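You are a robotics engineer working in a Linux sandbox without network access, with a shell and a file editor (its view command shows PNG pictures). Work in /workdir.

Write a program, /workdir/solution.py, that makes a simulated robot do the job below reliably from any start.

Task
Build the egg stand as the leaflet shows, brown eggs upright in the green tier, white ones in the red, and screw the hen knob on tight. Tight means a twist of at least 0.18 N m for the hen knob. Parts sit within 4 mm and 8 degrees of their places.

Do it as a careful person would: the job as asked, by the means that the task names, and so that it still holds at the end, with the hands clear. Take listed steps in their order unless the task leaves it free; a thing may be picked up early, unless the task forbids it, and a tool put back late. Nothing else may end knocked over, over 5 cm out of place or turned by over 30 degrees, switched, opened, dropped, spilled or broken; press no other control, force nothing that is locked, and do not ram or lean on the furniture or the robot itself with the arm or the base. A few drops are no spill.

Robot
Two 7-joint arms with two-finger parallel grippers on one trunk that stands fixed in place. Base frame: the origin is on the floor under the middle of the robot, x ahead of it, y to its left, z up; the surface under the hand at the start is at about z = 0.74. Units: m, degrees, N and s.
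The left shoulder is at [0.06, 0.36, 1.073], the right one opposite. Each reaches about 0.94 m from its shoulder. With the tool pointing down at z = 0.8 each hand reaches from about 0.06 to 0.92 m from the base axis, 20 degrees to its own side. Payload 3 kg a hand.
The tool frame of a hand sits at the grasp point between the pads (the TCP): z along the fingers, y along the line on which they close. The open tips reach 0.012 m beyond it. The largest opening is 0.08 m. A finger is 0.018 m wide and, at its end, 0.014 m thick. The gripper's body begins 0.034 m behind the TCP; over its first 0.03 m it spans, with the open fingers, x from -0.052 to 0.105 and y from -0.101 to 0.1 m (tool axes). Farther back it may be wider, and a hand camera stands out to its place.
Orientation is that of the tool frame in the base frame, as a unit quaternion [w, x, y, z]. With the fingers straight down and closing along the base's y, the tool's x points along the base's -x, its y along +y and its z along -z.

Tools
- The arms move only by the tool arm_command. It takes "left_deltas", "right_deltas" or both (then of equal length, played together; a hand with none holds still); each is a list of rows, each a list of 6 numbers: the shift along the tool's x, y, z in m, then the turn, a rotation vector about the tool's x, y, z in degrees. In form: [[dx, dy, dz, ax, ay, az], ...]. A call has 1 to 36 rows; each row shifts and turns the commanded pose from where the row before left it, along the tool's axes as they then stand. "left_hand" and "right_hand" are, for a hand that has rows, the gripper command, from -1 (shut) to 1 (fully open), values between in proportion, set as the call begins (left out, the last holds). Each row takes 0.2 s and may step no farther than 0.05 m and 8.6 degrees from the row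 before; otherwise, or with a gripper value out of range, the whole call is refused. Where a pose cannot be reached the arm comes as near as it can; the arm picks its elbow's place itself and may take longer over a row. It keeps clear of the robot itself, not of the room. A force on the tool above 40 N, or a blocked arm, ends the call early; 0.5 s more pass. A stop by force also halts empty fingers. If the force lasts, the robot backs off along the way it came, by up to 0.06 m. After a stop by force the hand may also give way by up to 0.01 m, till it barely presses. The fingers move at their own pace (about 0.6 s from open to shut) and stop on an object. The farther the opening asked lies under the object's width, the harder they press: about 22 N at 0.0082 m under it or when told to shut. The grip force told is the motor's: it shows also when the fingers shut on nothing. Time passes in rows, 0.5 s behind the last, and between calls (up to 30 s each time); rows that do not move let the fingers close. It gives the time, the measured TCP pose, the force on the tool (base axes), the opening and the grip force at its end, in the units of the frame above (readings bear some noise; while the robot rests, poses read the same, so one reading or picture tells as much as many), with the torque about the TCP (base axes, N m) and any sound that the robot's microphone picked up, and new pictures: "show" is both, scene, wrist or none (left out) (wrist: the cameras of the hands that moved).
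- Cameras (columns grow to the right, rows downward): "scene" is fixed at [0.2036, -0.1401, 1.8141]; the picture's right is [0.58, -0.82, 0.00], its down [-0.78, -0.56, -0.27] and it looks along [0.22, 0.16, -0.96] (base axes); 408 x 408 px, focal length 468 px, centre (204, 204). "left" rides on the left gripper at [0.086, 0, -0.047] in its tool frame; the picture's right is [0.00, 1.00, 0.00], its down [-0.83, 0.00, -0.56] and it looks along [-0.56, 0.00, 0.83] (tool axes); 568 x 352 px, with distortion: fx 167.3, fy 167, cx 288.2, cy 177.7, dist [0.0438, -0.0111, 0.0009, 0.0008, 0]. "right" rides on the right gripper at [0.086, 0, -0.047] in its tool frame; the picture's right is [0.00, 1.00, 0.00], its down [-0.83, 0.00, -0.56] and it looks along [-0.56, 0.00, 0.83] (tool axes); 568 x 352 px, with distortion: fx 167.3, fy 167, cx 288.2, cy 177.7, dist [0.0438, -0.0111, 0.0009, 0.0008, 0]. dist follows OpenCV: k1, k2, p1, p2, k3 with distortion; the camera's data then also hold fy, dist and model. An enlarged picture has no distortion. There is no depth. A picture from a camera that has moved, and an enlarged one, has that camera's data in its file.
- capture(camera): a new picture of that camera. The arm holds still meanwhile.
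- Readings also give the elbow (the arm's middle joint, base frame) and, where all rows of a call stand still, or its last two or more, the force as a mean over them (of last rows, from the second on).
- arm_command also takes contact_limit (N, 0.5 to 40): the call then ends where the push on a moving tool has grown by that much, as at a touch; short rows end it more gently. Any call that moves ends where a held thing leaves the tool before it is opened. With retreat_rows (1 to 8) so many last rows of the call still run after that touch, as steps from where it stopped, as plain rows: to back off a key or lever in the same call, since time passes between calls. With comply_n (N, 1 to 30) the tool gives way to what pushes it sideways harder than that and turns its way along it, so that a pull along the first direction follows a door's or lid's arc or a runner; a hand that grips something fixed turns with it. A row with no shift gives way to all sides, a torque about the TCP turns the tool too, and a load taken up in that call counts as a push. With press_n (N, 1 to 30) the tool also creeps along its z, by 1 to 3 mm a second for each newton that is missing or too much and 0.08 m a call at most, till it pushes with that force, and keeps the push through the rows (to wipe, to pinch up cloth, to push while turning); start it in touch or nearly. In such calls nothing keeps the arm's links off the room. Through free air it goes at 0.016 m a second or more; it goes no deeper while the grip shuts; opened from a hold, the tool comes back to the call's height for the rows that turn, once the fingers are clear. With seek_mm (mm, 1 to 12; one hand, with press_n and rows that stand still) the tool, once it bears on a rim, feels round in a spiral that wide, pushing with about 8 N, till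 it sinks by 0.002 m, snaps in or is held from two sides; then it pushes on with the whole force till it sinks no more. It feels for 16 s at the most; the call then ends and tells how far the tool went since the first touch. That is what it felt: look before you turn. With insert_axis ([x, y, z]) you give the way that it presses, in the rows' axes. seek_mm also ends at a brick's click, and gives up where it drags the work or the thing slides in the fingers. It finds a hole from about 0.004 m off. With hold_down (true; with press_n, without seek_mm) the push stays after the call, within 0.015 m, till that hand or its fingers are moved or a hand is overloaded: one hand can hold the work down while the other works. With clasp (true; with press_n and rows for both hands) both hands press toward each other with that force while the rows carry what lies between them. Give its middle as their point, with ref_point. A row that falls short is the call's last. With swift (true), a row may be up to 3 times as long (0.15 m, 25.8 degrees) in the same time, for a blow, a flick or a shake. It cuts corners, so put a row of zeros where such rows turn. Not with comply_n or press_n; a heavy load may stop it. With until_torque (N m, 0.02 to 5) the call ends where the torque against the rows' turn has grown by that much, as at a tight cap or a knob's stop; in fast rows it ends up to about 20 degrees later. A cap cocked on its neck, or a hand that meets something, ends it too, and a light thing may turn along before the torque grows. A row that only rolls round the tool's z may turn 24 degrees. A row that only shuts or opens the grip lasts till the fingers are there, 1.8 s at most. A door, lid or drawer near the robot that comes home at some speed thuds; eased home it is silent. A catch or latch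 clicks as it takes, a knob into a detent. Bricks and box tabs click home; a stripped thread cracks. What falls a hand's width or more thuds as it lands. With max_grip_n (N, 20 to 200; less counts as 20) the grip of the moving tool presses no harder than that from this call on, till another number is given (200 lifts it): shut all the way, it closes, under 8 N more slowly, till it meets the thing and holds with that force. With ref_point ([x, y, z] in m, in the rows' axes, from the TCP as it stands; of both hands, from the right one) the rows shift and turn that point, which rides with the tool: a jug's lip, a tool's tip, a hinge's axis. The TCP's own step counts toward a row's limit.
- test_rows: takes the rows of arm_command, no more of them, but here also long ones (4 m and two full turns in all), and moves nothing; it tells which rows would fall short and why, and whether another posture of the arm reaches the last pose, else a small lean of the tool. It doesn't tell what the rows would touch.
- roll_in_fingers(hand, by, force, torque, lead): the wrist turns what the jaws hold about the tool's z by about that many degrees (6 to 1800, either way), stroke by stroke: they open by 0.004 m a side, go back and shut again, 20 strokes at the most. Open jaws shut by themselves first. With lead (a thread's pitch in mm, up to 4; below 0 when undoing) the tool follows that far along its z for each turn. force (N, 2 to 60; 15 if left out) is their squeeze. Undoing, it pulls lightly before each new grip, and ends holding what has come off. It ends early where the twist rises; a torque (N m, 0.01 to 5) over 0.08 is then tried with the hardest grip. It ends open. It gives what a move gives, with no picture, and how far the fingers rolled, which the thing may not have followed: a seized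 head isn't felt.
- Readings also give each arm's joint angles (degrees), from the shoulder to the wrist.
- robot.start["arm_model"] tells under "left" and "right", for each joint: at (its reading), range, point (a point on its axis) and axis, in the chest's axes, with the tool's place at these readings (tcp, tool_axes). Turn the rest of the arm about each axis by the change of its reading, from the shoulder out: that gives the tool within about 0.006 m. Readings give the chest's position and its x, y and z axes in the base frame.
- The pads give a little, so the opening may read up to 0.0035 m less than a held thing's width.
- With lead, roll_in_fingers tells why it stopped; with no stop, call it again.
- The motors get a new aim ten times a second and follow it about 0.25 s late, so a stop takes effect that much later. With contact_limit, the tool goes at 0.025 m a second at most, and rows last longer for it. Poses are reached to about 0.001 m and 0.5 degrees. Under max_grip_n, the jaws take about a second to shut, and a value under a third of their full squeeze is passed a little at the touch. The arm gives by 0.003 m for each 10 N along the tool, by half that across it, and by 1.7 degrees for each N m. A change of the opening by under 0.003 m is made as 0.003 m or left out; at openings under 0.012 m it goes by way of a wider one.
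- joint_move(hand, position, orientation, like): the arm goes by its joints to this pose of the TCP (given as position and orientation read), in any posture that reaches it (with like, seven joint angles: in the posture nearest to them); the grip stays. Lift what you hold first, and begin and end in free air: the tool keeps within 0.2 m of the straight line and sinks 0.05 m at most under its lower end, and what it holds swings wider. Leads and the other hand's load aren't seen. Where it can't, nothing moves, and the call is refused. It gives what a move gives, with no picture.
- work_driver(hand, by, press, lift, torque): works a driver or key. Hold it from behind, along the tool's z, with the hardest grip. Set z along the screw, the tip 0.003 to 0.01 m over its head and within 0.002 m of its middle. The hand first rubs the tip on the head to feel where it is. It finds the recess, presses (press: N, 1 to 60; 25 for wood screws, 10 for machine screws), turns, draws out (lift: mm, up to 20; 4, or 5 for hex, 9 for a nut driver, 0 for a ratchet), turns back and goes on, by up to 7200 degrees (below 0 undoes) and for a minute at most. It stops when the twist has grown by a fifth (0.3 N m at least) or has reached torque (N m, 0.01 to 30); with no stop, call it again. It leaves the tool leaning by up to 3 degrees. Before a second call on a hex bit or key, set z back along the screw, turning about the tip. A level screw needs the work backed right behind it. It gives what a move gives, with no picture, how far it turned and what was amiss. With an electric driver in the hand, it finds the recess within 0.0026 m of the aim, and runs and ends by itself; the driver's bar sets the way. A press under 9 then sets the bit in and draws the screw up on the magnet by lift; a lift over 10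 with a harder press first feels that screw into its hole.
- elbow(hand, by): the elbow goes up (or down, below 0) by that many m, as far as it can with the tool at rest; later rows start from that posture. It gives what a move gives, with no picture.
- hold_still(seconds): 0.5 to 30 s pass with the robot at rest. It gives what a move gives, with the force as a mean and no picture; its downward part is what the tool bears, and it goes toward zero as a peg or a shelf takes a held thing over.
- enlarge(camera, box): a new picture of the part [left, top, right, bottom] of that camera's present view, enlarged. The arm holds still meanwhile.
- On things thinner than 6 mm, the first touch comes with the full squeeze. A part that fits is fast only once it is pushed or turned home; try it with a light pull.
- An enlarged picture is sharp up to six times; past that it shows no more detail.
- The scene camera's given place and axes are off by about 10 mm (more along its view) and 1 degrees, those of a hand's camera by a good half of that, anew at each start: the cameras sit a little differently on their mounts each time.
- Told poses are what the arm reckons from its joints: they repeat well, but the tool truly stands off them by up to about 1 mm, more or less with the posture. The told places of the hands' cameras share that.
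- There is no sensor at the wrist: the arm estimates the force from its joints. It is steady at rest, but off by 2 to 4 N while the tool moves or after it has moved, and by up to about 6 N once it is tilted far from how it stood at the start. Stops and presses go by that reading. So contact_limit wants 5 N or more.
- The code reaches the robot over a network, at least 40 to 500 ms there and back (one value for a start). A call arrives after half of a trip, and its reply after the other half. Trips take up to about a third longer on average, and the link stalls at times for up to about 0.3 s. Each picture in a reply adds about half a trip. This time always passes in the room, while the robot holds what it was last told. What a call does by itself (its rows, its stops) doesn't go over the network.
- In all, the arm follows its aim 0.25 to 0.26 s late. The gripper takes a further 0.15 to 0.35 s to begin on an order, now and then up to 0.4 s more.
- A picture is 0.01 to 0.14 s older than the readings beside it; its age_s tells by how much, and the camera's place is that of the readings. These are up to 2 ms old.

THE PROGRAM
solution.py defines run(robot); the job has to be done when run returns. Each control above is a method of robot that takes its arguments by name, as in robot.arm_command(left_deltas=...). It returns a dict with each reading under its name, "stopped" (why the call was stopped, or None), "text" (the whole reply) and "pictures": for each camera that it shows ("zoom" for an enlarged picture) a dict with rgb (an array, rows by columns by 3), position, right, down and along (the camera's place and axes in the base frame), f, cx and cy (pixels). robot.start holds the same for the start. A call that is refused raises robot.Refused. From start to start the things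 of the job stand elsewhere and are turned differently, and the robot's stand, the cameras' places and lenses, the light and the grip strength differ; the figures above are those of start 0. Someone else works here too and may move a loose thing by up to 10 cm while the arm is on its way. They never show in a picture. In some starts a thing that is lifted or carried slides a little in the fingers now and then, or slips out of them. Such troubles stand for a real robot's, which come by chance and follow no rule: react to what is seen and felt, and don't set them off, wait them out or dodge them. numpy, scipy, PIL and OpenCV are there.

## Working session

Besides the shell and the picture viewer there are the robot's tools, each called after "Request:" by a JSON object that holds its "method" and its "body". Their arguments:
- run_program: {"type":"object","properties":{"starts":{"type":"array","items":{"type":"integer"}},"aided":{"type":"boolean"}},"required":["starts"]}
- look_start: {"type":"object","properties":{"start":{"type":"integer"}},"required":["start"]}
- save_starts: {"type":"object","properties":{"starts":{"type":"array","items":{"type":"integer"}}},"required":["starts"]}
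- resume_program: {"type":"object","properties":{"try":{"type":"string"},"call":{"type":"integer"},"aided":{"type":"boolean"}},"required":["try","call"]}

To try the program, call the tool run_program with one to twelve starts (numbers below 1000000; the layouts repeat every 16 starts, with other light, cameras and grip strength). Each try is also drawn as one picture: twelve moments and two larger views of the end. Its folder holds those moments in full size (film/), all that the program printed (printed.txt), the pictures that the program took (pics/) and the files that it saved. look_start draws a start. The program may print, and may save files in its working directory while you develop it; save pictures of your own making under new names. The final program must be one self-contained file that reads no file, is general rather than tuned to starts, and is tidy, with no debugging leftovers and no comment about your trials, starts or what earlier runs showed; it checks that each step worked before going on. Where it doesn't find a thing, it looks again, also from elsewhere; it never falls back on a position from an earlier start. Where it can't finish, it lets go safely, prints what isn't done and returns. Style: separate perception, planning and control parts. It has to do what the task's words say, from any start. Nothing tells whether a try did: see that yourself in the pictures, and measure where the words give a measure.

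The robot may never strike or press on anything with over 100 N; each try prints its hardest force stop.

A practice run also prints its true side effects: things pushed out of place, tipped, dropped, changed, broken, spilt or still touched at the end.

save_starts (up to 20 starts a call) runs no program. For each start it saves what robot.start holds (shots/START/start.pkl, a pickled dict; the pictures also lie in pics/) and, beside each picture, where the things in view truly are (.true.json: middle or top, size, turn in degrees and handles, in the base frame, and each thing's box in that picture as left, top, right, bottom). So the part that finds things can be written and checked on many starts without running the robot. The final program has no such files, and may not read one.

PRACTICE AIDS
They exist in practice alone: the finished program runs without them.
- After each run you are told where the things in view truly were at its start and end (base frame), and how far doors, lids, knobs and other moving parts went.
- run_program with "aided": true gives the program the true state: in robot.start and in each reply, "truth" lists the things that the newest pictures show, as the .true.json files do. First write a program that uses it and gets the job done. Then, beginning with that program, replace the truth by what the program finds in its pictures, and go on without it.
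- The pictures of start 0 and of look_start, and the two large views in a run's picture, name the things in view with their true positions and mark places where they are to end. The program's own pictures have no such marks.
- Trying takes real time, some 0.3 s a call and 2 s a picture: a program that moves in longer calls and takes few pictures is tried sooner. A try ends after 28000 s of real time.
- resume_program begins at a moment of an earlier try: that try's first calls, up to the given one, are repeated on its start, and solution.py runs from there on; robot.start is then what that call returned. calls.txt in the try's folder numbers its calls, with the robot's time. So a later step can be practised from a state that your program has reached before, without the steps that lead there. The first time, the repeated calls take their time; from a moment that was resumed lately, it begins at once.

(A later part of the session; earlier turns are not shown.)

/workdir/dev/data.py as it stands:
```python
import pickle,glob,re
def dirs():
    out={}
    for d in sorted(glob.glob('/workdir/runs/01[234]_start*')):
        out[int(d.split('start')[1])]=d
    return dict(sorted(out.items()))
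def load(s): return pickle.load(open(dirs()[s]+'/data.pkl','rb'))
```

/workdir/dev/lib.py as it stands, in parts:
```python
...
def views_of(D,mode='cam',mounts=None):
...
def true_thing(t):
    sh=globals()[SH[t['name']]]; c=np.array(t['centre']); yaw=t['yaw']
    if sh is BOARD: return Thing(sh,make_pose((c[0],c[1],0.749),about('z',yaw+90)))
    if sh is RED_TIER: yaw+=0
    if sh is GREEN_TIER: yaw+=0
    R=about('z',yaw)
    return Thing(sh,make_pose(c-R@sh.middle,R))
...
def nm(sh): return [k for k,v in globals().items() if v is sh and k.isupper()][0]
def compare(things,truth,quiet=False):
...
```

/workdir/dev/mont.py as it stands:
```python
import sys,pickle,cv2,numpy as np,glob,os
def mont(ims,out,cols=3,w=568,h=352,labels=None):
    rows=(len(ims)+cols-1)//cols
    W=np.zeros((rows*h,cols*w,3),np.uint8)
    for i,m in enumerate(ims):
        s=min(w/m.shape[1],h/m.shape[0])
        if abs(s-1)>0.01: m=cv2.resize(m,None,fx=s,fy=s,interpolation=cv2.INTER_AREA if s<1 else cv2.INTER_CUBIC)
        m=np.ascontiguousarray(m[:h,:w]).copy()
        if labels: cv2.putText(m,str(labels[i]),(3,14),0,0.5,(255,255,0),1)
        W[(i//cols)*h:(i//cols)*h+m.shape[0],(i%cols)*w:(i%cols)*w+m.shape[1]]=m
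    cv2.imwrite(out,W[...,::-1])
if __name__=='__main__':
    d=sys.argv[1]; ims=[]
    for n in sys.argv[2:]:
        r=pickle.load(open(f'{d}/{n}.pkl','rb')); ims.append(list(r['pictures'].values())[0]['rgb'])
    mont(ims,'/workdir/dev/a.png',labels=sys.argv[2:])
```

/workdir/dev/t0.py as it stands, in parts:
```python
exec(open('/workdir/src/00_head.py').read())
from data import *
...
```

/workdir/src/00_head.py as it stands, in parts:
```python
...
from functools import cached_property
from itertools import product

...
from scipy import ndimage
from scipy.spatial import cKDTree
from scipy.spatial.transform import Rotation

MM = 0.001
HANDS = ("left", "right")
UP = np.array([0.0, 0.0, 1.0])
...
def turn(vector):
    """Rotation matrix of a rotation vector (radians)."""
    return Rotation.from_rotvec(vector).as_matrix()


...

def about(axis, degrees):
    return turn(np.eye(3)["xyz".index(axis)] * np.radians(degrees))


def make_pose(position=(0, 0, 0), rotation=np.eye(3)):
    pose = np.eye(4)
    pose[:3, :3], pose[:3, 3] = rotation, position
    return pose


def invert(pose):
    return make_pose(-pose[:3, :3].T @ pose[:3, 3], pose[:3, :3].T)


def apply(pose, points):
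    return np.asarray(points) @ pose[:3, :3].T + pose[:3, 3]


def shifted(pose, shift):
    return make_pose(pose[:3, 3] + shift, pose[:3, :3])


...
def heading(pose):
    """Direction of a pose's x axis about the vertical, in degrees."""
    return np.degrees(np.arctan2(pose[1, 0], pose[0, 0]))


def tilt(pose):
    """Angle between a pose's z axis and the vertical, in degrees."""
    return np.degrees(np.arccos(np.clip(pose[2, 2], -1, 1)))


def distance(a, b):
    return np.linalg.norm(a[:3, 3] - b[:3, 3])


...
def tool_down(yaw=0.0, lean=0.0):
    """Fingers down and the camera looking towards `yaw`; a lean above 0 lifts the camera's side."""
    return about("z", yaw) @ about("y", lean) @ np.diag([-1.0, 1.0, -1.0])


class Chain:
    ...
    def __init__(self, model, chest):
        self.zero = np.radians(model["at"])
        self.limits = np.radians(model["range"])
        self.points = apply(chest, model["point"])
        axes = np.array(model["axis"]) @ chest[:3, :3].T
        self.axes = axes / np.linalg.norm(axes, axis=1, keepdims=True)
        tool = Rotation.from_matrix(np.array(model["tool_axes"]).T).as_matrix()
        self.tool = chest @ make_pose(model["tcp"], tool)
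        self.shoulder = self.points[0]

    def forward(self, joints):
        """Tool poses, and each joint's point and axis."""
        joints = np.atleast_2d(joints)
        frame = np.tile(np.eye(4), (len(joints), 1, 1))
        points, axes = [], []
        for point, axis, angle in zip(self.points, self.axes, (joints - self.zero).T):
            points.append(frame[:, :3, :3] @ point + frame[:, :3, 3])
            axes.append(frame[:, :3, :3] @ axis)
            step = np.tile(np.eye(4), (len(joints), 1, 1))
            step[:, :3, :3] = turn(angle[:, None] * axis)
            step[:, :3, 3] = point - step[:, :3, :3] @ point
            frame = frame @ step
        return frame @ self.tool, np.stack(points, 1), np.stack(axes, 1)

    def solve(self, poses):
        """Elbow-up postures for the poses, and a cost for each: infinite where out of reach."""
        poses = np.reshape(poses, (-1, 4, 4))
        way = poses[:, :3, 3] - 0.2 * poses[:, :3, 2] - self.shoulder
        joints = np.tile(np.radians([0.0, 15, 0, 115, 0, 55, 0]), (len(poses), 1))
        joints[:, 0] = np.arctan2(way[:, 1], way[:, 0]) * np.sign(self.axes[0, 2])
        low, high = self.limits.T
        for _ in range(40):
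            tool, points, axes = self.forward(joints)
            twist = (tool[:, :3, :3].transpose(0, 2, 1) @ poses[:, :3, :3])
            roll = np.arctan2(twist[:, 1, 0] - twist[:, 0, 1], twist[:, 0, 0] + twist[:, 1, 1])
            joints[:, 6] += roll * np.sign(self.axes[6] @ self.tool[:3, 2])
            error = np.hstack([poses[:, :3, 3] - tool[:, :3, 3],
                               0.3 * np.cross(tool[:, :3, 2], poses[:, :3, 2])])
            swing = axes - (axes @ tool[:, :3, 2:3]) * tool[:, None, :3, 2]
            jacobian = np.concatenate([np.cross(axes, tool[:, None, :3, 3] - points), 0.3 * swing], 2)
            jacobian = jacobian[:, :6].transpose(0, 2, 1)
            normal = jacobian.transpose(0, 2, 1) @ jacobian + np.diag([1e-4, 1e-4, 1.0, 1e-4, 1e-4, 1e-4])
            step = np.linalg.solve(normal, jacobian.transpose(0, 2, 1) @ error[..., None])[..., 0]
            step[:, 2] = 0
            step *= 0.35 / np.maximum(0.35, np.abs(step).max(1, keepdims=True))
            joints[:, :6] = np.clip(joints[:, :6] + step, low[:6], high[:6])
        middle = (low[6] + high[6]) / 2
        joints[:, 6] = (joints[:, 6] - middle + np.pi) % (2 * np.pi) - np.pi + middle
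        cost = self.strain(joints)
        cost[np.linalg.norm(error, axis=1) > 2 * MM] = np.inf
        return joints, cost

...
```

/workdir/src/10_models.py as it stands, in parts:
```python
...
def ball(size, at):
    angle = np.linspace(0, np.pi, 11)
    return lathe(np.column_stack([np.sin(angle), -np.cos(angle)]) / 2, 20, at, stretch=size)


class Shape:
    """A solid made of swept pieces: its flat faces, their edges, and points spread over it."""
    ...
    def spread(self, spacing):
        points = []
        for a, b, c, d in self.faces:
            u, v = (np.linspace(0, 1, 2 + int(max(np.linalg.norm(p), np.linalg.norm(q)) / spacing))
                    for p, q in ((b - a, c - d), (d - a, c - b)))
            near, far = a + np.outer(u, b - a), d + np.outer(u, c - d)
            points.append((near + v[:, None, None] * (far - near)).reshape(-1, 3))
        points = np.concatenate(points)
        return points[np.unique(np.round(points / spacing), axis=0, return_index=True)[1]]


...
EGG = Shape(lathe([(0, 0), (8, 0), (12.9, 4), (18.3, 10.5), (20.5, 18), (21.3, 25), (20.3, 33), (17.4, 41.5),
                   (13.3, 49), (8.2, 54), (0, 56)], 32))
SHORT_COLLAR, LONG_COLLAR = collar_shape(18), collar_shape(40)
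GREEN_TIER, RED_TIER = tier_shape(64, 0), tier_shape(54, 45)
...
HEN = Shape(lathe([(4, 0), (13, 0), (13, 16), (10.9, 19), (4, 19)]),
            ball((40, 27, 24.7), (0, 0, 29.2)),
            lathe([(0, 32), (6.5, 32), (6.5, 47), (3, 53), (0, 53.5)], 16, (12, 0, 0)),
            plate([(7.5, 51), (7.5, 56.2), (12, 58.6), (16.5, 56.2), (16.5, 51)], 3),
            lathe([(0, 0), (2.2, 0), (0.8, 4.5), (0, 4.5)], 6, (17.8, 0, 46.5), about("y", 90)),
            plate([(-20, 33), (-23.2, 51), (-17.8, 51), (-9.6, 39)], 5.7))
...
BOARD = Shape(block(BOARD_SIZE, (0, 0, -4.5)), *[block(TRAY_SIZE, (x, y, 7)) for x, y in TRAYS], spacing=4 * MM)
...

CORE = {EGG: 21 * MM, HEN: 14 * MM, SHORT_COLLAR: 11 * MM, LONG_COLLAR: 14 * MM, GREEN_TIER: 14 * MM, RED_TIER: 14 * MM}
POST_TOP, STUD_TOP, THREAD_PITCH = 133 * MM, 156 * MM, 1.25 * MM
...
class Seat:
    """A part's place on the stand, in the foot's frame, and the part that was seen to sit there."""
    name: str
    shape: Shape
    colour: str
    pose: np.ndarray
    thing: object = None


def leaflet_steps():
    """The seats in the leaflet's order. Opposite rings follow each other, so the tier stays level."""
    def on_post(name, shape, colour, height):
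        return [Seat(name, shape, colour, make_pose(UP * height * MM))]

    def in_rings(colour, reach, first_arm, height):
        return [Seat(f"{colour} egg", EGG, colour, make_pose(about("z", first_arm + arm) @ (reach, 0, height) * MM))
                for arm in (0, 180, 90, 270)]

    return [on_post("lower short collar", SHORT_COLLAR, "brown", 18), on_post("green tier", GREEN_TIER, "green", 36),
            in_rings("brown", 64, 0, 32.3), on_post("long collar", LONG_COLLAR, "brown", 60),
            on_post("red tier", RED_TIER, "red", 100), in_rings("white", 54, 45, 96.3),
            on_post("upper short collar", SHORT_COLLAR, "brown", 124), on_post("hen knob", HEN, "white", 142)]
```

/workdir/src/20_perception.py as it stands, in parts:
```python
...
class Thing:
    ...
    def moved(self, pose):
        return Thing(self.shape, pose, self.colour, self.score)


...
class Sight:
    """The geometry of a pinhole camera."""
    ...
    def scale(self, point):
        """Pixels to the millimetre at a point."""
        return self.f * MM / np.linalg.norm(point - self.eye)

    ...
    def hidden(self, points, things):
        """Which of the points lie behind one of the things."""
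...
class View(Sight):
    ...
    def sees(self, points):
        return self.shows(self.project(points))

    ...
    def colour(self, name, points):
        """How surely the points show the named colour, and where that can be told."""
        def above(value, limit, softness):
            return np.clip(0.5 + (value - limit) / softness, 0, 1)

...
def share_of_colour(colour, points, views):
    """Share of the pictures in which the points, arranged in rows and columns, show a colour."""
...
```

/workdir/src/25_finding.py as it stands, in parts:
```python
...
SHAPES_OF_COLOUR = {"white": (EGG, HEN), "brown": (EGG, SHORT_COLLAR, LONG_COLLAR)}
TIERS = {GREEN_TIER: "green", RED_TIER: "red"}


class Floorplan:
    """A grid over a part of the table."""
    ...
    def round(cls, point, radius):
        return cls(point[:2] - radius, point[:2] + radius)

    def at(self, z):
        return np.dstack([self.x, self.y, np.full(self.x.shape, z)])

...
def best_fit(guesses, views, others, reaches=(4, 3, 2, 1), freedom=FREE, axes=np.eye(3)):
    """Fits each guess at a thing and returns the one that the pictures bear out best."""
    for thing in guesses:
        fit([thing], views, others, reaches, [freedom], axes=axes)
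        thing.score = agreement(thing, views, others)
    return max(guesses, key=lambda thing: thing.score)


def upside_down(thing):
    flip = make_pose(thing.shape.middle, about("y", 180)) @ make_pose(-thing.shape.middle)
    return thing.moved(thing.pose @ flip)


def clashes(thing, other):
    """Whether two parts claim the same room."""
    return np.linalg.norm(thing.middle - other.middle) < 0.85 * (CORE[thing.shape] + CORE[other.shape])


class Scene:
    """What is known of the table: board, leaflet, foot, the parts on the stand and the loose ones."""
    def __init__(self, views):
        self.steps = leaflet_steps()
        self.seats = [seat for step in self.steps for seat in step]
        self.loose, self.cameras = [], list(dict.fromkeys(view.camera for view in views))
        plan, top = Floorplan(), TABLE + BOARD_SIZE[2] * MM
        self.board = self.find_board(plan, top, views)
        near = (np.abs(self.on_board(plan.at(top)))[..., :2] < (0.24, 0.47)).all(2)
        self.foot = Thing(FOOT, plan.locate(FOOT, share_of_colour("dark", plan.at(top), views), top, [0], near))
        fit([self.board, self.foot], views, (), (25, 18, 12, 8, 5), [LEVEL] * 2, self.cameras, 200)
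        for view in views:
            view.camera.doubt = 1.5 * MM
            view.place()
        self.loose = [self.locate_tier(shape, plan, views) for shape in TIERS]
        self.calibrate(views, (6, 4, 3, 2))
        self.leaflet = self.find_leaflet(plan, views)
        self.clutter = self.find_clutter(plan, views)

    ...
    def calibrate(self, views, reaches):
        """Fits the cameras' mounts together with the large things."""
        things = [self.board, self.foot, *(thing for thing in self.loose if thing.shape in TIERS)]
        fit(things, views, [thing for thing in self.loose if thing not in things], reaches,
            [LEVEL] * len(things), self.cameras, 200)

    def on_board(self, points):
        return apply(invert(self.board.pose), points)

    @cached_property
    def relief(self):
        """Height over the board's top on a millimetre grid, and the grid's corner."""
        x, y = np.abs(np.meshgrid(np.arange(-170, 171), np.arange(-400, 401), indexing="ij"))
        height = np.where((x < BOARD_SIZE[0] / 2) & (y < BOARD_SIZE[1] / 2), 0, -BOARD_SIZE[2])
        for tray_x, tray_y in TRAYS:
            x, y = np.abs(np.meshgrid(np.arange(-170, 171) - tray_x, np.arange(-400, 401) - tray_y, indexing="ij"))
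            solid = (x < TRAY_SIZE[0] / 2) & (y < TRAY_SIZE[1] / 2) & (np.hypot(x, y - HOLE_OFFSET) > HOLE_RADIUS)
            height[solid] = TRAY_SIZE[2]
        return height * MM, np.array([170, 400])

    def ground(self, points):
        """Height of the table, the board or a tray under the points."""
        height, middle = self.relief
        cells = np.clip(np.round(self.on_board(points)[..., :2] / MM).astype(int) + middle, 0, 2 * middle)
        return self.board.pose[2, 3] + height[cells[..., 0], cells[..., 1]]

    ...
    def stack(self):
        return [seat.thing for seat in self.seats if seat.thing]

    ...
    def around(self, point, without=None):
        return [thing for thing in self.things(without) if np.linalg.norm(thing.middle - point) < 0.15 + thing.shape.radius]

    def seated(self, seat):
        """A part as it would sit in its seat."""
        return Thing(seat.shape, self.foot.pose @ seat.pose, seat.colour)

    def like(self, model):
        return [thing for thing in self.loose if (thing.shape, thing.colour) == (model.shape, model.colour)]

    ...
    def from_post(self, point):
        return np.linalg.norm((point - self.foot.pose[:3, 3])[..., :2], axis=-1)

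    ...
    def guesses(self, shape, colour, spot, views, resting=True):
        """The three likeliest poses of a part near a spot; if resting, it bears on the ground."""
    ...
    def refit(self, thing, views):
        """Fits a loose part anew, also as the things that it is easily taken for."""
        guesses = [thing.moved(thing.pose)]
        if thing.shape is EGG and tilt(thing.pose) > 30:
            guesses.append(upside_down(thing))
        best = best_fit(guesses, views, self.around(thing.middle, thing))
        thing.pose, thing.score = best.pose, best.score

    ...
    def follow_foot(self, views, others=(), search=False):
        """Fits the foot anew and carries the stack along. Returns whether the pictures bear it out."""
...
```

View /workdir/runs/012_start0/film.png

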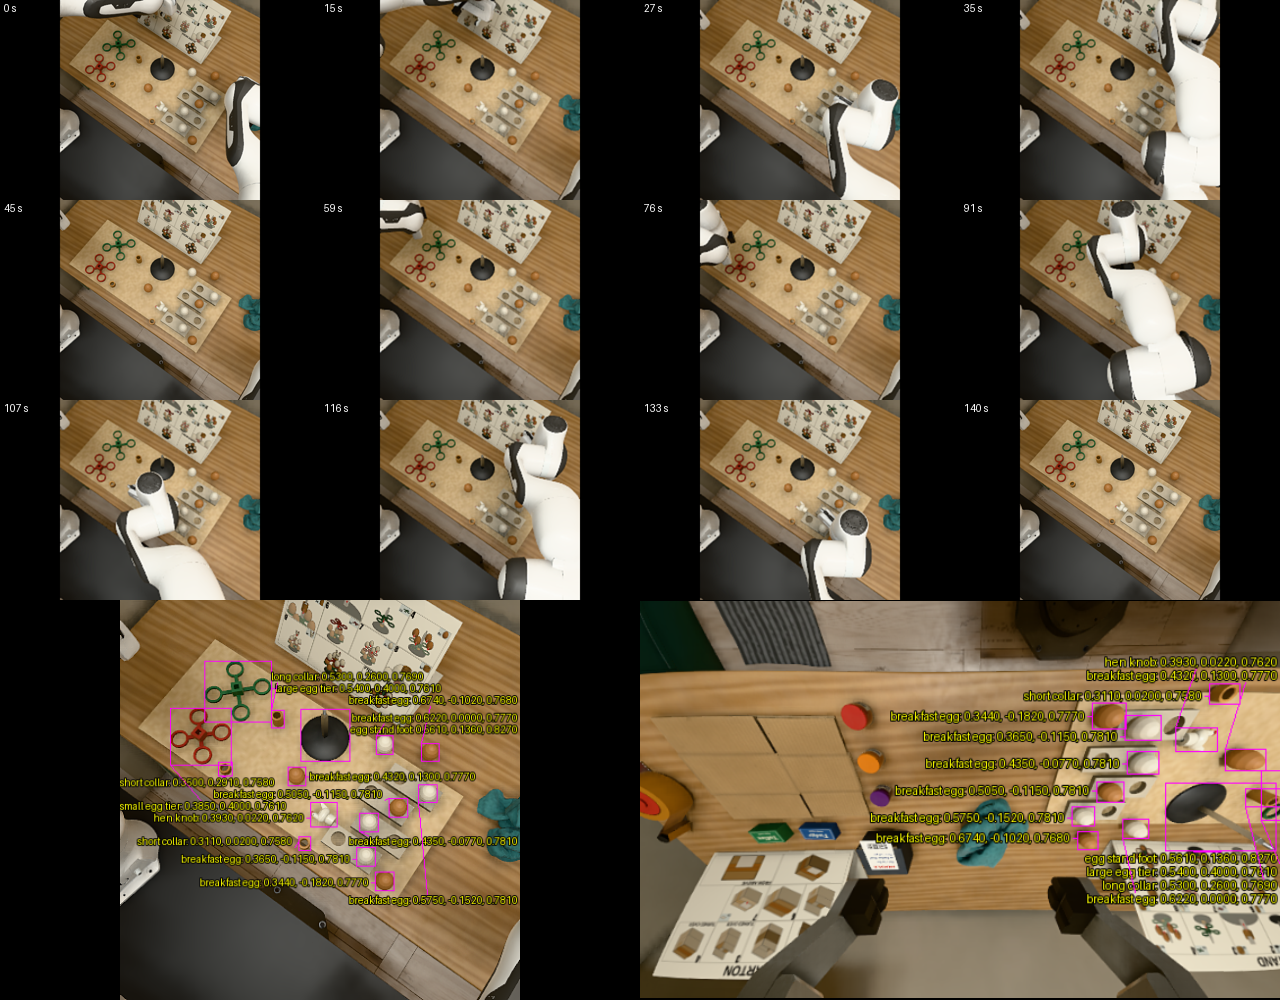

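```bash
cd /workdir && cat > src/30_planning.py <<'EOF'


# ======================================================================================
# Planning
# ======================================================================================

def cloud(spacing, *boxes):
    """Points over the faces of boxes, each given by its x, y and z ranges in millimetres."""
    points = []
    for box in np.array(boxes, float):
        grid = np.array(list(product(*(np.linspace(a, b, 2 + int((b - a) / spacing)) for a, b in box))))
        points.append(grid[(grid[..., None] == box).any((1, 2))])
    return np.concatenate(points) * MM


FINGER = cloud(4, ((-9, 9), (0, 14.5), (-7, 12)), ((-11.5, 11.5), (1, 21), (-20, -7)), ((-11.5, 11.5), (3, 27), (-34, -20)))
HAND_BODY = np.concatenate([
    cloud(7, ((-16, 16), (-102, 102), (-46, -34)), ((-25, 25), (-102, 102), (-70, -46)), ((-53, 0), (-23, 23), (-90, -46)),
          ((78, 97), (-18, 18), (-60, -46)), ((71, 107), (-18, 18), (-82, -56)), ((25, 80), (-12, 12), (-100, -62))),
    cloud(12, ((-32, 32), (-102, 102), (-105, -70)), ((-46, 46), (-93, 93), (-170, -105))),
    cloud(20, ((-50, 50), (-50, 50), (-260, -170)))])
ARM_JOINT = Shape(ball((125, 125, 125), (0, 0, 0)), spacing=20 * MM).points
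STEEPEST_LEAN, CARRY_HEIGHT, STROKE = 62, 0.96, 180


def hand_points(*openings):
    """Points over the hand, in the tool frame, with the fingers at each of the openings."""
    fingers = np.concatenate([FINGER + (0, opening / 2, 0) for opening in openings])
    return np.concatenate([fingers, fingers * (1, -1, 1), HAND_BODY])


def arm_points(chain, joints):
    """Points over the wrist and the forearm, for each posture."""
    _, points, _ = chain.forward(joints)
    elbow, wrist, flange = points[:, 3], points[:, 4], points[:, 6]
    centres = np.stack([flange, wrist, 0.75 * wrist + 0.25 * elbow, 0.5 * (wrist + elbow)], 1)
    return (centres[:, :, None] + ARM_JOINT).reshape(len(points), -1, 3)


def spread(poses, points):
    """The points as they lie with each of the poses."""
    return points @ poses[:, :3, :3].transpose(0, 2, 1) + poses[:, None, :3, 3]


def spun(pose, yaws):
    """The pose turned about the vertical through its origin."""
    return np.array([make_pose(pose[:3, 3], about("z", yaw) @ pose[:3, :3]) for yaw in yaws])


def lifted(poses, level):
    poses = np.array(poses)
    poses[..., 2, 3] = np.maximum(poses[..., 2, 3], level)
    return poses


class Relief:
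    """Heights of things on a millimetre grid. Hands and parts come down on it from straight above."""

    def __init__(self, points, ground=None):
        self.corner = points[:, :2].min(0) - 0.06
        self.tops = np.zeros(np.ceil((np.ptp(points[:, :2], axis=0) + 0.12) / MM).astype(int), np.float32)
        np.maximum.at(self.tops, self.cells(points), points[:, 2])
        self.floor, self.widened = np.zeros_like(self.tops), {}
        if ground:
            self.floor[:] = ground(self.corner + np.dstack(np.indices(self.tops.shape)) * MM)

    def cells(self, points):
        cells = np.round((points[..., :2] - self.corner) / MM).astype(np.int32)
        return tuple(np.clip(cells[..., axis], 0, self.tops.shape[axis] - 1) for axis in (0, 1))

    def heights(self, margin):
        """The heights with everything grown by a margin in millimetres."""
        if margin not in self.widened:
            heights = np.maximum(self.tops + 0.7 * margin * MM, self.floor + 1.5 * MM)
            for form, share in ((cv2.MORPH_CROSS, 0.586), (cv2.MORPH_RECT, 0.414)):
                heights = cv2.dilate(heights, cv2.getStructuringElement(form, (3, 3)), iterations=round(share * margin))
            self.widened[margin] = heights
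        return self.widened[margin]

    def gap(self, points, margin):
        """How far a set of points may sink before it comes within the margin of something."""
        return (points[..., 2] - self.heights(margin)[self.cells(points)]).min(-1)

    def crowding(self, points):
        """For each set of points, a cost that grows as it nears something: infinite where it may touch."""
        cost, cells = np.full(len(points), np.inf), self.cells(points)
        for margin, price in ((3, 1.6), (5, 0.7), (8, 0.25), (14, 0)):
            cost[(points[..., 2] > self.heights(margin)[cells]).all(1)] = price
        return cost


@dataclass(eq=False)
class Grip:
    """A way to hold a part: tool poses in the part's frame that differ by a turn about its axis."""
    poses: np.ndarray
    width: float
    opening: float
    cost: float


def grips(height, width, turns, leans, backs, cost=0.0, roll=0):
    """Grips on a point of the axis; the fingers stand `backs` short of it. The first of these is the best."""
    return [Grip(np.array([make_pose(UP * height * MM, about("z", spin) @ about("x", roll) @ tool_down(0, lean))
                           @ make_pose(-UP * back * MM) for spin in turns]),
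                 width * MM, (width + room) * MM, cost + abs(lean) / 50 + abs(back - backs[0]) / 5 + (16 - room) / 10)
            for lean, back, room in product(leans, backs, (16, 9))]


def both_ways(*angles):
    return sorted({sign * angle for angle in angles for sign in (1, -1)})


def collar_grips(length, heights):
    ends = [grip for roll in both_ways(90) for grip in grips(length / 2, length, ALL_ROUND, [0], (3, 8), 1, roll)]
    return ends + [grip for rank, height in enumerate(heights)
                   for grip in grips(height, 29, ALL_ROUND, ANY_LEAN, (5.5, 8.5), 0.2 * rank)]


ALL_ROUND, QUARTERS, HALVES = range(0, 360, 15), range(0, 360, 90), (0, 180)
ANY_LEAN = both_ways(0, 8, 16, 24, 34, 45, 56, 70, 90)
HEN_GRIP = grips(29, 26, HALVES, [0], [2])[:1]
GRIPS = {EGG: grips(24.5, 42, ALL_ROUND, ANY_LEAN, (3, 6)),
         SHORT_COLLAR: collar_grips(18, [9]), LONG_COLLAR: collar_grips(40, [28, 20, 12]),
         GREEN_TIER: grips(15.5, 28, QUARTERS, both_ways(0, 8, 16), (6, 8)),
         RED_TIER: grips(15.5, 28, QUARTERS, both_ways(0, 8, 16), (5, 8)),
         HEN: grips(29, 26, HALVES, ANY_LEAN + both_ways(110), (2, 6))
         + grips(28, 40, (90, 270), both_ways(58, 70, 90, 110), (3, 6)) + grips(28, 40, (90, 270), both_ways(50), (3, 6), 0.5)}


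@dataclass(eq=False)
class Plan:
    """One hand takes a part with a grip (the tool's pose in the part's frame) and lets go of it at a goal."""
    hand: str
    thing: Thing
    grip: np.ndarray
    width: float
    opening: float
    goal: np.ndarray
    cost: float


class Planner:
    """Chooses viewpoints, grips, places and routes. It moves nothing."""

    def __init__(self, scene, chains):
        self.scene, self.chains = scene, chains

    def relief(self, without=(), extra=()):
        things = [thing for thing in (*self.scene.things()[1:], *extra) if thing not in without]
        board = apply(self.scene.board.pose, BOARD.corners) * (1, 1, 0)
        return Relief(np.concatenate([board, self.scene.clutter, *(thing.points for thing in things)]), self.scene.ground)

    def strain(self, hand, tools, relief):
        """What it costs the arm to be at the poses and above them: infinite where it cannot."""
        chain = self.chains[hand]
        joints, cost = chain.solve(np.concatenate([tools, lifted(tools, CARRY_HEIGHT)]))
        joints, cost = joints[:len(tools)], cost[:len(tools)] + 0.5 * cost[len(tools):]
        cost[relief.gap(arm_points(chain, joints), 14) < 0] = np.inf
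        return joints, cost + 0.1 * np.abs(joints[:, 6] - chain.limits[6].mean())

    # ---- looking

    def viewpoints(self, point, hand):
        """A hand, by choice the given one, and two poses from which its camera sees a point from different sides."""
        scene, relief, best = self.scene, self.relief(), (np.inf, None, None)
        blockers = [thing for thing in scene.things()[1:] if np.linalg.norm(thing.middle - point) > 0.02]
        probes = point + np.array([(0, 0, 0), (15, 0, -5), (-15, 0, -5), (0, 15, -5), (0, -15, -5)]) * MM
        for choice, camera in zip(HANDS, scene.cameras):
            tools, prices = [], []
            for yaw, (slope, lean, price), level in product(range(0, 360, 30), VIEW_ANGLES, (0.96, 1.02)):
                rotation = tool_down(yaw, lean)
                offset = rotation @ camera.mount[:3, 3]
                height = level + offset[2] - point[2]
                eye = point + about("z", yaw) @ (-np.tan(np.radians(slope)), 0, 1) * height
                tools.append(make_pose(eye - offset, rotation))
                prices.append(price + 5 * height + (0 if choice == hand else 0.6))
            tools, prices = np.array(tools), np.array(prices)
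            free = (relief.gap(spread(tools, hand_points(0.08)[::3]), 25) > 0.015) & (tools[:, 0, 3] > 0.25)
            tools, prices = tools[free], prices[free] + self.strain(choice, tools[free], relief)[1]
            order = [i for i in np.argsort(prices)[:45] if np.isfinite(prices[i])]
            sights = [Sight(tools[i] @ camera.mount) for i in order]
            prices = prices[order] + [4 * sight.hidden(probes, blockers).mean() for sight in sights]
            rays = [(sight.eye - point) / np.linalg.norm(sight.eye - point) for sight in sights]
            for a, b in combinations(range(len(order)), 2):
                parallax = np.degrees(np.arccos(np.clip(rays[a] @ rays[b], -1, 1)))
                cost = prices[a] + prices[b] + max(0, 50 - parallax) / 8
                if cost < best[0]:
                    best = cost, choice, [tools[order[a]], tools[order[b]]]
        return best[1:]

    # ---- going somewhere

    def route(self, hand, start, goal, opening, load=None):
        """Poses from above the start to above the goal, as low as is safe, and the posture at their end."""
        chain, relief, points = self.chains[hand], self.relief(), hand_points(opening)[::3]
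        if load:
            points = np.concatenate([points, load.points[::3]])
        for level in np.arange(0.80, 1.14, 0.02):
            ends = lifted([start, goal], level)
            if relief.gap(spread(ends, points), 20).min() < 0.01:
                continue
            (first, last), cost = chain.solve(ends, spare=False)
            count = 2 + int(max(distance(*ends) / 0.025, np.degrees(np.abs(last - first)).max() / 6))
            postures = np.linspace(first, last, count)
            path = chain.forward(postures)[0]
            gap = min(relief.gap(spread(path, points), 20).min(), relief.gap(arm_points(chain, postures), 20).min())
            if np.isfinite(cost).all() and gap > (0.01 if load else 0.03):
                return [ends[0], *path[1:-1], ends[1]], last
        return None, None

    # ---- moving parts

    def ease(self, tools, points, relief):
        """What the hand's lean and its nearness to other things cost at each pose."""
        lean = np.degrees(np.arccos(np.clip(-tools[:, 2, 2], -1, 1)))
        cost = np.where(lean < STEEPEST_LEAN, (lean / 45) ** 2, np.inf)
        level = np.isfinite(cost)
        cost[level] += relief.crowding(spread(tools[level], points))
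        return cost

    def cheapest(self, hand, tools, cost, relief, stroke):
        """The number and full cost of the pose that suits the arm best."""
        order = [i for i in np.argsort(cost)[:60] if np.isfinite(cost[i])]
        if not order:
            return None, np.inf
        chain = self.chains[hand]
        joints, strain = self.strain(hand, tools[order], relief)
        if stroke:
            joints[:, 6] += np.radians(STROKE) * chain.roll_sense
            strain += chain.strain(joints)
        total = cost[order] + strain
        return order[np.argmin(total)], total.min()

    def transfer(self, thing, goals, prices, relief, choices, stroke=False):
        """The cheapest plan that brings a part into one of the goal poses, all of the same tilt; or None."""
        sources = [upright_frame(thing), *([upright_frame(upside_down(thing))] if thing.shape in COLLARS else [])]
        at_start, at_goal, best = Relief(thing.points), Relief(thing.moved(goals[0]).points), None
        for grip, source in product(sorted(choices, key=lambda grip: grip.cost), sources):
            bound = best.cost - 0.3 if best else np.inf
            if grip.cost + prices.min() > bound:
                break
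            open_hand, points = hand_points(grip.opening), hand_points(grip.opening, grip.width)
            picks = source.pose @ grip.poses
            cost = self.ease(picks, points, relief)
            for tools, part in ((picks, at_start), (goals[0] @ grip.poses, at_goal)):
                cost[tools[:, 2, 2] > -np.cos(np.radians(STEEPEST_LEAN))] = np.inf
                free = np.flatnonzero(np.isfinite(cost))
                cost[free[part.gap(spread(tools[free], open_hand), 2) < 0]] = np.inf
            if grip.cost + cost.min() + prices.min() >= bound:
                continue
            if stroke:
                points = spread(spun(np.eye(4), range(0, STROKE + 1, 30)), points[::2]).reshape(-1, 3)
            for hand in HANDS:
                pick, pick_cost = self.cheapest(hand, picks, cost, relief, False)
                if grip.cost + pick_cost + prices.min() < bound:
                    places = goals @ grip.poses[pick]
                    place, place_cost = self.cheapest(hand, places, prices + self.ease(places, points, relief), relief, stroke)
                    total = grip.cost + pick_cost + place_cost
                    if total < (best.cost if best else np.inf):
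                        best = Plan(hand, source, grip.poses[pick], grip.width, grip.opening, goals[place], total)
        return best

    def to_seat(self, thing, seat, relief=None):
        """The plan that takes a part straight to its seat. A part for the post is let go once the post guides it."""
        pose, height = self.scene.seated(seat).pose, seat.pose[2, 3]
        rises = [0] if seat.shape is EGG or height > 0.12 else np.arange(max(0.094, height + MM), 0.122, 0.006) - height
        goals = np.concatenate([spun(shifted(pose, UP * rise), QUARTERS if seat.shape in TIERS else ALL_ROUND)
                                for rise in rises])
        prices = 80 * (goals[:, 2, 3] - goals[0, 2, 3])
        choices = HEN_GRIP if seat.shape is HEN else [grip for grip in GRIPS[seat.shape] if grip.poses[0, 2, 2] < -0.65]
        return self.transfer(thing, goals, prices, relief or self.relief([thing]), choices, seat.shape is HEN)

    def stand_before(self, seat):
        """The parts that will have joined the stand when a seat's turn comes."""
        return [self.scene.seated(other) for other in self.scene.seats[:self.scene.seats.index(seat)] if not other.thing]

    def free_spots(self, thing, seat):
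        """Open places on the board, with their prices, from which an upright part could go to its seat."""
        scene, later = self.scene, self.relief([thing], self.stand_before(seat))
        room = cv2.distanceTransform((later.heights(3) < scene.board.pose[2, 3] + 4 * MM).astype(np.uint8), cv2.DIST_L2, 5)
        grid = Floorplan((-0.12, -0.35), (0.125, 0.355)).at(0)[::4, ::4].reshape(-1, 3)
        spots = apply(scene.board.pose, grid)
        room = room[later.cells(spots)] * MM - thing.shape.radius
        prices = 20 * np.clip(0.06 - room, 0, None) + 12 * np.clip(0.2 - scene.from_post(spots), 0, None)
        prices += np.linalg.norm(spots - thing.middle, axis=1)
        prices[(room < 0.01) | (scene.from_post(spots) < 0.11 + thing.shape.radius)] = np.inf
        found = []
        while np.isfinite(prices.min()) and len(found) < 8:
            spot, price = spots[np.argmin(prices)], prices.min()
            prices[np.linalg.norm(spots - spot, axis=1) < 0.045] = np.inf
            onward = self.to_seat(thing.moved(make_pose(spot)), seat, later)
            if onward:
                found.append((spot, price + onward.cost))
        return found

    def aside(self, thing, seat):
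        """The plan that sets a part down where it is easy to take: upright, or failing that as it lies."""
        spots, relief = self.free_spots(thing, seat), self.relief([thing])
        rests = [np.eye(3)] if tilt(thing.pose) < 20 else [np.eye(3), upright_frame(thing).pose[:3, :3]]
        for rotation in rests if spots else ():
            body = thing.shape.corners @ rotation.T
            yaws = range(0, 360, 30)
            goals = np.concatenate([spun(make_pose(-body.mean(0) * (1, 1, 0) - UP * body[:, 2].min(), rotation), yaws)
                                    + make_pose(spot) - np.eye(4) for spot, _ in spots])
            prices = np.repeat([price for _, price in spots], len(yaws))
            plan = self.transfer(thing, goals, prices, relief, GRIPS[thing.shape])
            if plan:
                return plan
        return None

    def allotment(self):
        """For each empty seat in turn, a loose part; those nearest to the post go first."""
        scene, allotted = self.scene, {}
        for seat in scene.seats:
            spare = [thing for thing in scene.like(seat) if thing not in allotted.values()]
            if spare and not seat.thing:
                allotted[seat] = min(spare, key=lambda thing: np.linalg.norm(thing.middle - scene.seated(seat).middle)
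                                     + 10 * scene.from_post(thing.middle))
        return allotted

    def hemmed_in(self):
        """The seats whose parts lie so near the post that the growing stand would touch them or bar the way."""
        scene, allotted = self.scene, self.allotment()
        for number, (seat, thing) in enumerate(allotted.items()):
            stand = self.stand_before(seat)
            if any(part.shape in (EGG, *TIERS) for part in stand) and 0.09 < scene.from_post(thing.middle) < 0.21:
                tall = thing.points[:, 2].max() > scene.board.pose[2, 3] + 0.04
                touched = Relief(np.concatenate([part.points for part in stand])).gap(thing.points, 22 if tall else 6) < 0
                plan = self.to_seat(thing, seat, self.relief(list(allotted.values())[:number + 1], stand))
                if touched or not plan or plan.cost > AWKWARD:
                    yield seat, thing
EOF
python - <<'EOF'
import re
p='/workdir/src/30_planning.py'; s=open(p).read()
s=s.replace('''STEEPEST_LEAN, CARRY_HEIGHT, STROKE = 62, 0.96, 180
''','''STEEPEST_LEAN, CARRY_HEIGHT, STROKE = 62, 0.96, 180
AWKWARD = 5.0  # A plan that costs more gives way to setting the part down elsewhere first.
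VIEW_ANGLES = ((45, 0, 0), (32, 0, 0.2), (32, 15, 0.2), (18, 20, 0.6), (55, -12, 0.4))  # slope, lean, price
''')
open(p,'w').write(s)
p='/workdir/src/00_head.py'; s=open(p).read()
s=s.replace('from itertools import product','from itertools import combinations, product').replace('from scipy.spatial import cKDTree\n','')
s=s.replace('''        self.shoulder = self.points[0]
''','''        self.shoulder = self.points[0]
        self.roll_sense = np.sign(self.axes[6] @ self.tool[:3, 2])
''')
s=s.replace('''    def solve(self, poses):
        """Elbow-up postures for the poses, and a cost for each: infinite where out of reach."""''','''    def solve(self, poses, spare=True):
        """Elbow-up postures for the poses, and a cost for each: infinite where out of reach or without room to spare."""''')
s=s.replace('roll * np.sign(self.axes[6] @ self.tool[:3, 2])','roll * self.roll_sense')
s=s.replace('''            swing = axes -''','''            if np.abs(error).max(initial=0) < 0.1 * MM:
                break
            swing = axes -''')
s=s.replace('for _ in range(40):','for _ in range(24):')
s=s.replace('cost = self.strain(joints)\n','cost = self.strain(joints) if spare else np.zeros(len(joints))\n')
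s=s.replace('''        self.axes = axes / np.linalg.norm(axes, axis=1, keepdims=True)
''','''        self.axes = axes / np.linalg.norm(axes, axis=1, keepdims=True)
        self.twists = np.zeros((7, 4, 4))
        self.twists[:, :3, :3] = np.cross(np.eye(3), self.axes[:, None])
        self.twists[:, :3, 3] = np.cross(self.points, self.axes)
''')
old=s[s.index('        frame = np.tile(np.eye(4)'):s.index('    def solve(')]
new='''        angles = (joints - self.zero)[..., None, None]
        frames = np.eye(4) + np.sin(angles) * self.twists + (1 - np.cos(angles)) * (self.twists @ self.twists)
        for joint in range(1, 7):
            frames[:, joint] = frames[:, joint - 1] @ frames[:, joint]
        points = (frames[..., :3, :3] @ self.points[..., None])[..., 0] + frames[..., :3, 3]
        return frames[:, 6] @ self.tool, points, (frames[..., :3, :3] @ self.axes[..., None])[..., 0]

'''
s=s.replace(old,new)
s=s.replace('''def about(axis, degrees):
    return turn(np.eye(3)["xyz".index(axis)] * np.radians(degrees))''','''def about(axis, degrees):
    return turn(np.eye(3)["xyz".index(axis)] * np.radians(degrees))''')
s=s.replace('''    return Rotation.from_rotvec(vector).as_matrix()''','''    return cv2.Rodrigues(np.array(vector, float))[0]''')
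open(p,'w').write(s)
p='/workdir/src/10_models.py'; s=open(p).read()
s=s.replace('''        return points[np.unique(np.round(points / spacing), axis=0, return_index=True)[1]]''','''        points = np.concatenate([self.corners, points])
        return points[np.unique(np.round(points / spacing), axis=0, return_index=True)[1]]''')
s=s.replace('''CORE = {''','''COLLARS, TIERS = (SHORT_COLLAR, LONG_COLLAR), {GREEN_TIER: "green", RED_TIER: "red"}
ROUND = (EGG, *COLLARS)
CORE = {''')
s=s.replace('''    pose: np.ndarray
    thing: object = None
''','''    pose: np.ndarray
    tier: object = None
    thing: object = None
''')
old=s[s.index('def leaflet_steps():'):]
new='''def leaflet_order():
    """The seats in the leaflet's order. Opposite rings follow each other, so the tier stays level."""
    def on_post(name, shape, colour, height):
        return Seat(name, shape, colour, make_pose(UP * height * MM))

    def in_rings(tier, colour, reach, first_arm):
        return [Seat(f"{colour} egg", EGG, colour,
                     shifted(tier.pose, about("z", first_arm + arm) @ (reach, 0, -3.7) * MM), tier)
                for arm in (0, 180, 90, 270)]

    green, red = on_post("green tier", GREEN_TIER, "green", 36), on_post("red tier", RED_TIER, "red", 100)
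    return [on_post("lower short collar", SHORT_COLLAR, "brown", 18), green, *in_rings(green, "brown", 64, 0),
            on_post("long collar", LONG_COLLAR, "brown", 60), red, *in_rings(red, "white", 54, 45),
            on_post("upper short collar", SHORT_COLLAR, "brown", 124), on_post("hen knob", HEN, "white", 142)]
'''
s=s.replace(old,new)
open(p,'w').write(s)
p='/workdir/src/25_finding.py'; s=open(p).read()
s=s.replace('TIERS = {GREEN_TIER: "green", RED_TIER: "red"}\n','')
s=s.replace('''        self.steps = leaflet_steps()
        self.seats = [seat for step in self.steps for seat in step]
''','''        self.seats = leaflet_order()
''')
s=s.replace('''def clashes(''','''def upright_frame(thing):
    """A round part, described so that its y axis is level."""
    if thing.shape not in ROUND:
        return thing.moved(thing.pose)
    x, y, _ = thing.pose[:3, 2]
    return thing.moved(make_pose(thing.pose[:3, 3], about("z", np.degrees(np.arctan2(y, x))) @ about("y", tilt(thing.pose))))


def clashes(''')
s=s.replace('''        height, middle = self.relief
        cells = np.clip(np.round(self.on_board(points)[..., :2] / MM).astype(int) + middle, 0, 2 * middle)
''','''        height, middle = self.board_heights
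        local = (points[..., :2] - self.board.pose[:2, 3]) @ self.board.pose[:2, :2]
        cells = np.clip(np.round(local / MM).astype(int) + middle, 0, 2 * middle)
''').replace('def relief(self):','def board_heights(self):').replace("and the grid's corner","and the grid's middle")
s=s.replace('''        return Thing(seat.shape, self.foot.pose @ seat.pose, seat.colour)''','''        twist = heading(invert(self.foot.pose) @ seat.tier.thing.pose) if seat.tier and seat.tier.thing else 0
        return Thing(seat.shape, self.foot.pose @ make_pose(rotation=about("z", twist)) @ seat.pose, seat.colour)''')
open(p,'w').write(s)
EOF
python - <<'EOF'
import sys; sys.path.insert(0,'/workdir/dev')
from lib import *
import pickle
for s in (0,20,21):
    D=load(s)
    print(s,[(t['name'][-6:],t['centre'],t['tilt']) for t in D['truth'] if 'egg'==t['name'][-3:]])
print([t for t in D['truth'] if t['name'] in('long collar','egg stand leaflet')])
st=pickle.load(open('/workdir/shots/1/start.pkl','rb')); print(st.keys()); print({k:v for k,v in st['pictures']['left'].items() if k!='rgb'})
print(len(HAND_BODY),len(FINGER),len(ARM_JOINT),{nm(k):len(v) for k,v in GRIPS.items()})
EOF
ls /workdir/shots
```

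```text
0 [('st egg', [0.432, 0.13, 0.777], 0), ('st egg', [0.344, -0.182, 0.777], 0), ('st egg', [0.505, -0.115, 0.781], 0), ('st egg', [0.674, -0.102, 0.768], 0), ('st egg', [0.365, -0.115, 0.781], 0), ('st egg', [0.435, -0.077, 0.781], 0), ('st egg', [0.622, 0.0, 0.777], 0), ('st egg', [0.575, -0.152, 0.781], 0)]
20 [('st egg', [0.365, -0.04, 0.781], 0), ('st egg', [0.435, -0.153, 0.781], 0), ('st egg', [0.343, 0.047, 0.777], 0), ('st egg', [0.692, -0.059, 0.76], 86), ('st egg', [0.365, -0.115, 0.781], 0), ('st egg', [0.435, -0.078, 0.781], 0), ('st egg', [0.616, 0.059, 0.777], 0), ('st egg', [0.65, -0.159, 0.768], 0)]
21 [('st egg', [0.465, -0.09, 0.781], 0), ('st egg', [0.535, -0.202, 0.781], 0), ('st egg', [0.431, -0.254, 0.777], 0), ('st egg', [0.809, -0.199, 0.759], 105), ('st egg', [0.465, -0.165, 0.781], 0), ('st egg', [0.535, -0.127, 0.781], 0), ('st egg', [0.719, 0.055, 0.777], 0), ('st egg', [0.675, -0.202, 0.781], 0)]
[{'name': 'long collar', 'centre': [0.697, 0.161, 0.769], 'size': [0.029, 0.029, 0.04], 'yaw': -20.0, 'tilt': 0, 'foot_top_z': [0.749, 0.789]}]
dict_keys(['stopped', 'text', 'clock', 'left_position', 'left_orientation', 'left_wrist_force', 'left_ft_torque', 'left_gripper_width', 'left_grip_force', 'left_joint angles', 'left_elbow', 'right_position', 'right_orientation', 'right_wrist_force', 'right_ft_torque', 'right_gripper_width', 'right_grip_force', 'right_joint angles', 'right_elbow', 'chest position', 'chest axes', 'pictures', 'arm_model'])
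{'position': array([0.39, 0.25, 1.08]), 'right': array([ 0.,  1., -0.]), 'down': array([ 0.83, -0.  ,  0.56]), 'along': array([ 0.56, -0.  , -0.83]), 'f': 167.3, 'cx': 288.2, 'cy': 177.7, 'fy': 167.0, 'dist': array([ 0.04, -0.01,  0.  ,  0.  ,  0.  ]), 'model': 'radial', 'age_s': 0.031}
3126 492 122 {'EGG': 68, 'SHORT_COLLAR': 76, 'LONG_COLLAR': 212, 'GREEN_TIER': 20, 'RED_TIER': 20, 'HEN': 116}
0
1
10
100003
11
12
13
14
15
16
17
18
19
2
20
3
4
5
555557
6
7
8
9
```

```bash
cd /workdir && cat > dev/mkscenes.py <<'EOF'
from lib import *
out={}
hens=pickle.load(open('/workdir/dev/hens.pkl','rb'))
for s in map(int,sys.argv[2:]):
    D=load(s); cams,V=views_of(D,'tool'); W=V[:10]; t0=time.time()
    S=Scene(W)
    FZ=[v for v in V if v.tag=='egg stand foot']
    for v in V: v.place()
    ft=[t for t in D['truth'] if t['name']=='egg stand foot'][0]
    S.follow_foot(FZ,search=True)
    S.calibrate(W+FZ,(3,2,1))
    for v in V: v.place()
    S.follow_foot(FZ,search=True)
    yerr=(heading(S.foot.pose)-ft['yaw']+45)%90-45
    for t in D['truth']:
        if t['name'] in('breakfast egg','short collar','long collar'):
            th=true_thing(t); c=np.array(t['centre'])
            if th.shape is EGG:
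                th.colour='brown' if share_of_colour('brown',c[None,None],V)[0,0]>share_of_colour('white',c[None,None],V)[0,0] else 'white'
            else: th.colour='brown'
            if 3<t['tilt']<177:
                vs=sorted((v for v in V if v.sees(c)),key=lambda v:-v.scale(c))[:4]
                th=best_fit(S.guesses(th.shape,th.colour,c,vs),vs,S.around(c)); S.refit(th,vs)
            else: th.score=1
            S.loose.append(th)
    S.loose.append(Thing(HEN,hens[s].copy(),'white',1))
    print(s,'%.0fs'%(time.time()-t0),'foot err',(S.foot.middle-ft['centre'])*1000,'yaw %.1f'%yerr,'%.2f'%S.foot.score,''.join(t.colour[0] for t in S.loose if t.shape is EGG),compare(S.loose,D['truth'],True),flush=True)
    out[s]=dict(board=S.board.pose,foot=S.foot.pose,leaflet=S.leaflet.pose,clutter=S.clutter,cams=[(c.mount,c.board_warmth,c.table_warmth) for c in S.cameras],loose=[(nm(t.shape),t.pose,t.colour) for t in S.loose])
pickle.dump(out,open(f'/workdir/dev/scenes{sys.argv[1]}.pkl','wb'))
EOF
export OMP_NUM_THREADS=1; cd dev; python mkscenes.py a 0 17 18 19 20 21 22 23 > o1.txt 2>&1 & python mkscenes.py b 24 25 26 27 28 29 30 31 > o2.txt 2>&1; wait; cat o1.txt o2.txt
```

```text
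0 2s foot err [ 0.34  0.59 -0.32] yaw 0.3 0.87 bbbbwwww ['MISS egg stand foot [0.561, 0.136, 0.827] t0']
17 2s foot err [-0.23 -0.36  1.54] yaw 1.2 0.77 bbbbwwww ['MISS egg stand foot [0.668, 0.115, 0.827] t0']
18 2s foot err [ 0.27 -0.    0.35] yaw -0.2 0.86 bbbbwwww ['MISS egg stand foot [0.56, 0.19, 0.827] t0']
19 2s foot err [-0.29 -0.05  0.05] yaw 0.5 0.86 bbbbwwww ['MISS egg stand foot [0.651, 0.182, 0.827] t0']
20 3s foot err [-0.28 -0.42 -0.06] yaw -1.2 0.86 bbbbwwww ['MISS egg stand foot [0.482, 0.145, 0.827] t0']
21 2s foot err [-0.26 -0.01  0.77] yaw -1.2 0.86 bbbbwwww ['MISS egg stand foot [0.591, 0.032, 0.827] t0']
22 2s foot err [0.75 0.19 0.96] yaw -0.3 0.82 bbbbwwww ['HEN:w 1.00 d3.1 t90/89', 'MISS egg stand foot [0.705, 0.191, 0.827] t0']
23 2s foot err [ 0.68 -0.52  0.32] yaw -0.1 0.87 bbbbwwww ['MISS egg stand foot [0.631, 0.185, 0.827] t0']
24 2s foot err [-0.39  0.06  0.11] yaw -0.1 0.81 bbbbwwww ['MISS egg stand foot [0.56, 0.29, 0.827] t0']
25 2s foot err [-0.39 -0.09 -0.32] yaw -0.5 0.84 bbbbwwww ['MISS egg stand foot [0.464, 0.099, 0.827] t0']
26 2s foot err [0.03 0.11 1.19] yaw -0.0 0.86 bbbbwwww ['MISS egg stand foot [0.587, 0.137, 0.827] t0']
27 2s foot err [-1.23 -0.56 -0.07] yaw -0.9 0.75 bbbbwwww ['MISS egg stand foot [0.732, 0.256, 0.827] t0']
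28 2s foot err [-0.21  0.04  1.05] yaw -0.5 0.82 bbbbwwww ['MISS egg stand foot [0.56, 0.29, 0.827] t0']
29 2s foot err [-1.08 -0.51 -0.49] yaw -0.5 0.81 bbbbwwww ['MISS egg stand foot [0.66, 0.24, 0.827] t0']
30 2s foot err [0.01 0.24 0.36] yaw 0.5 0.83 bbbbwwww ['MISS egg stand foot [0.56, 0.09, 0.827] t0']
31 2s foot err [-0.04 -0.48  0.2 ] yaw -0.1 0.88 bbbbwwww ['MISS egg stand foot [0.542, 0.295, 0.827] t0']
```

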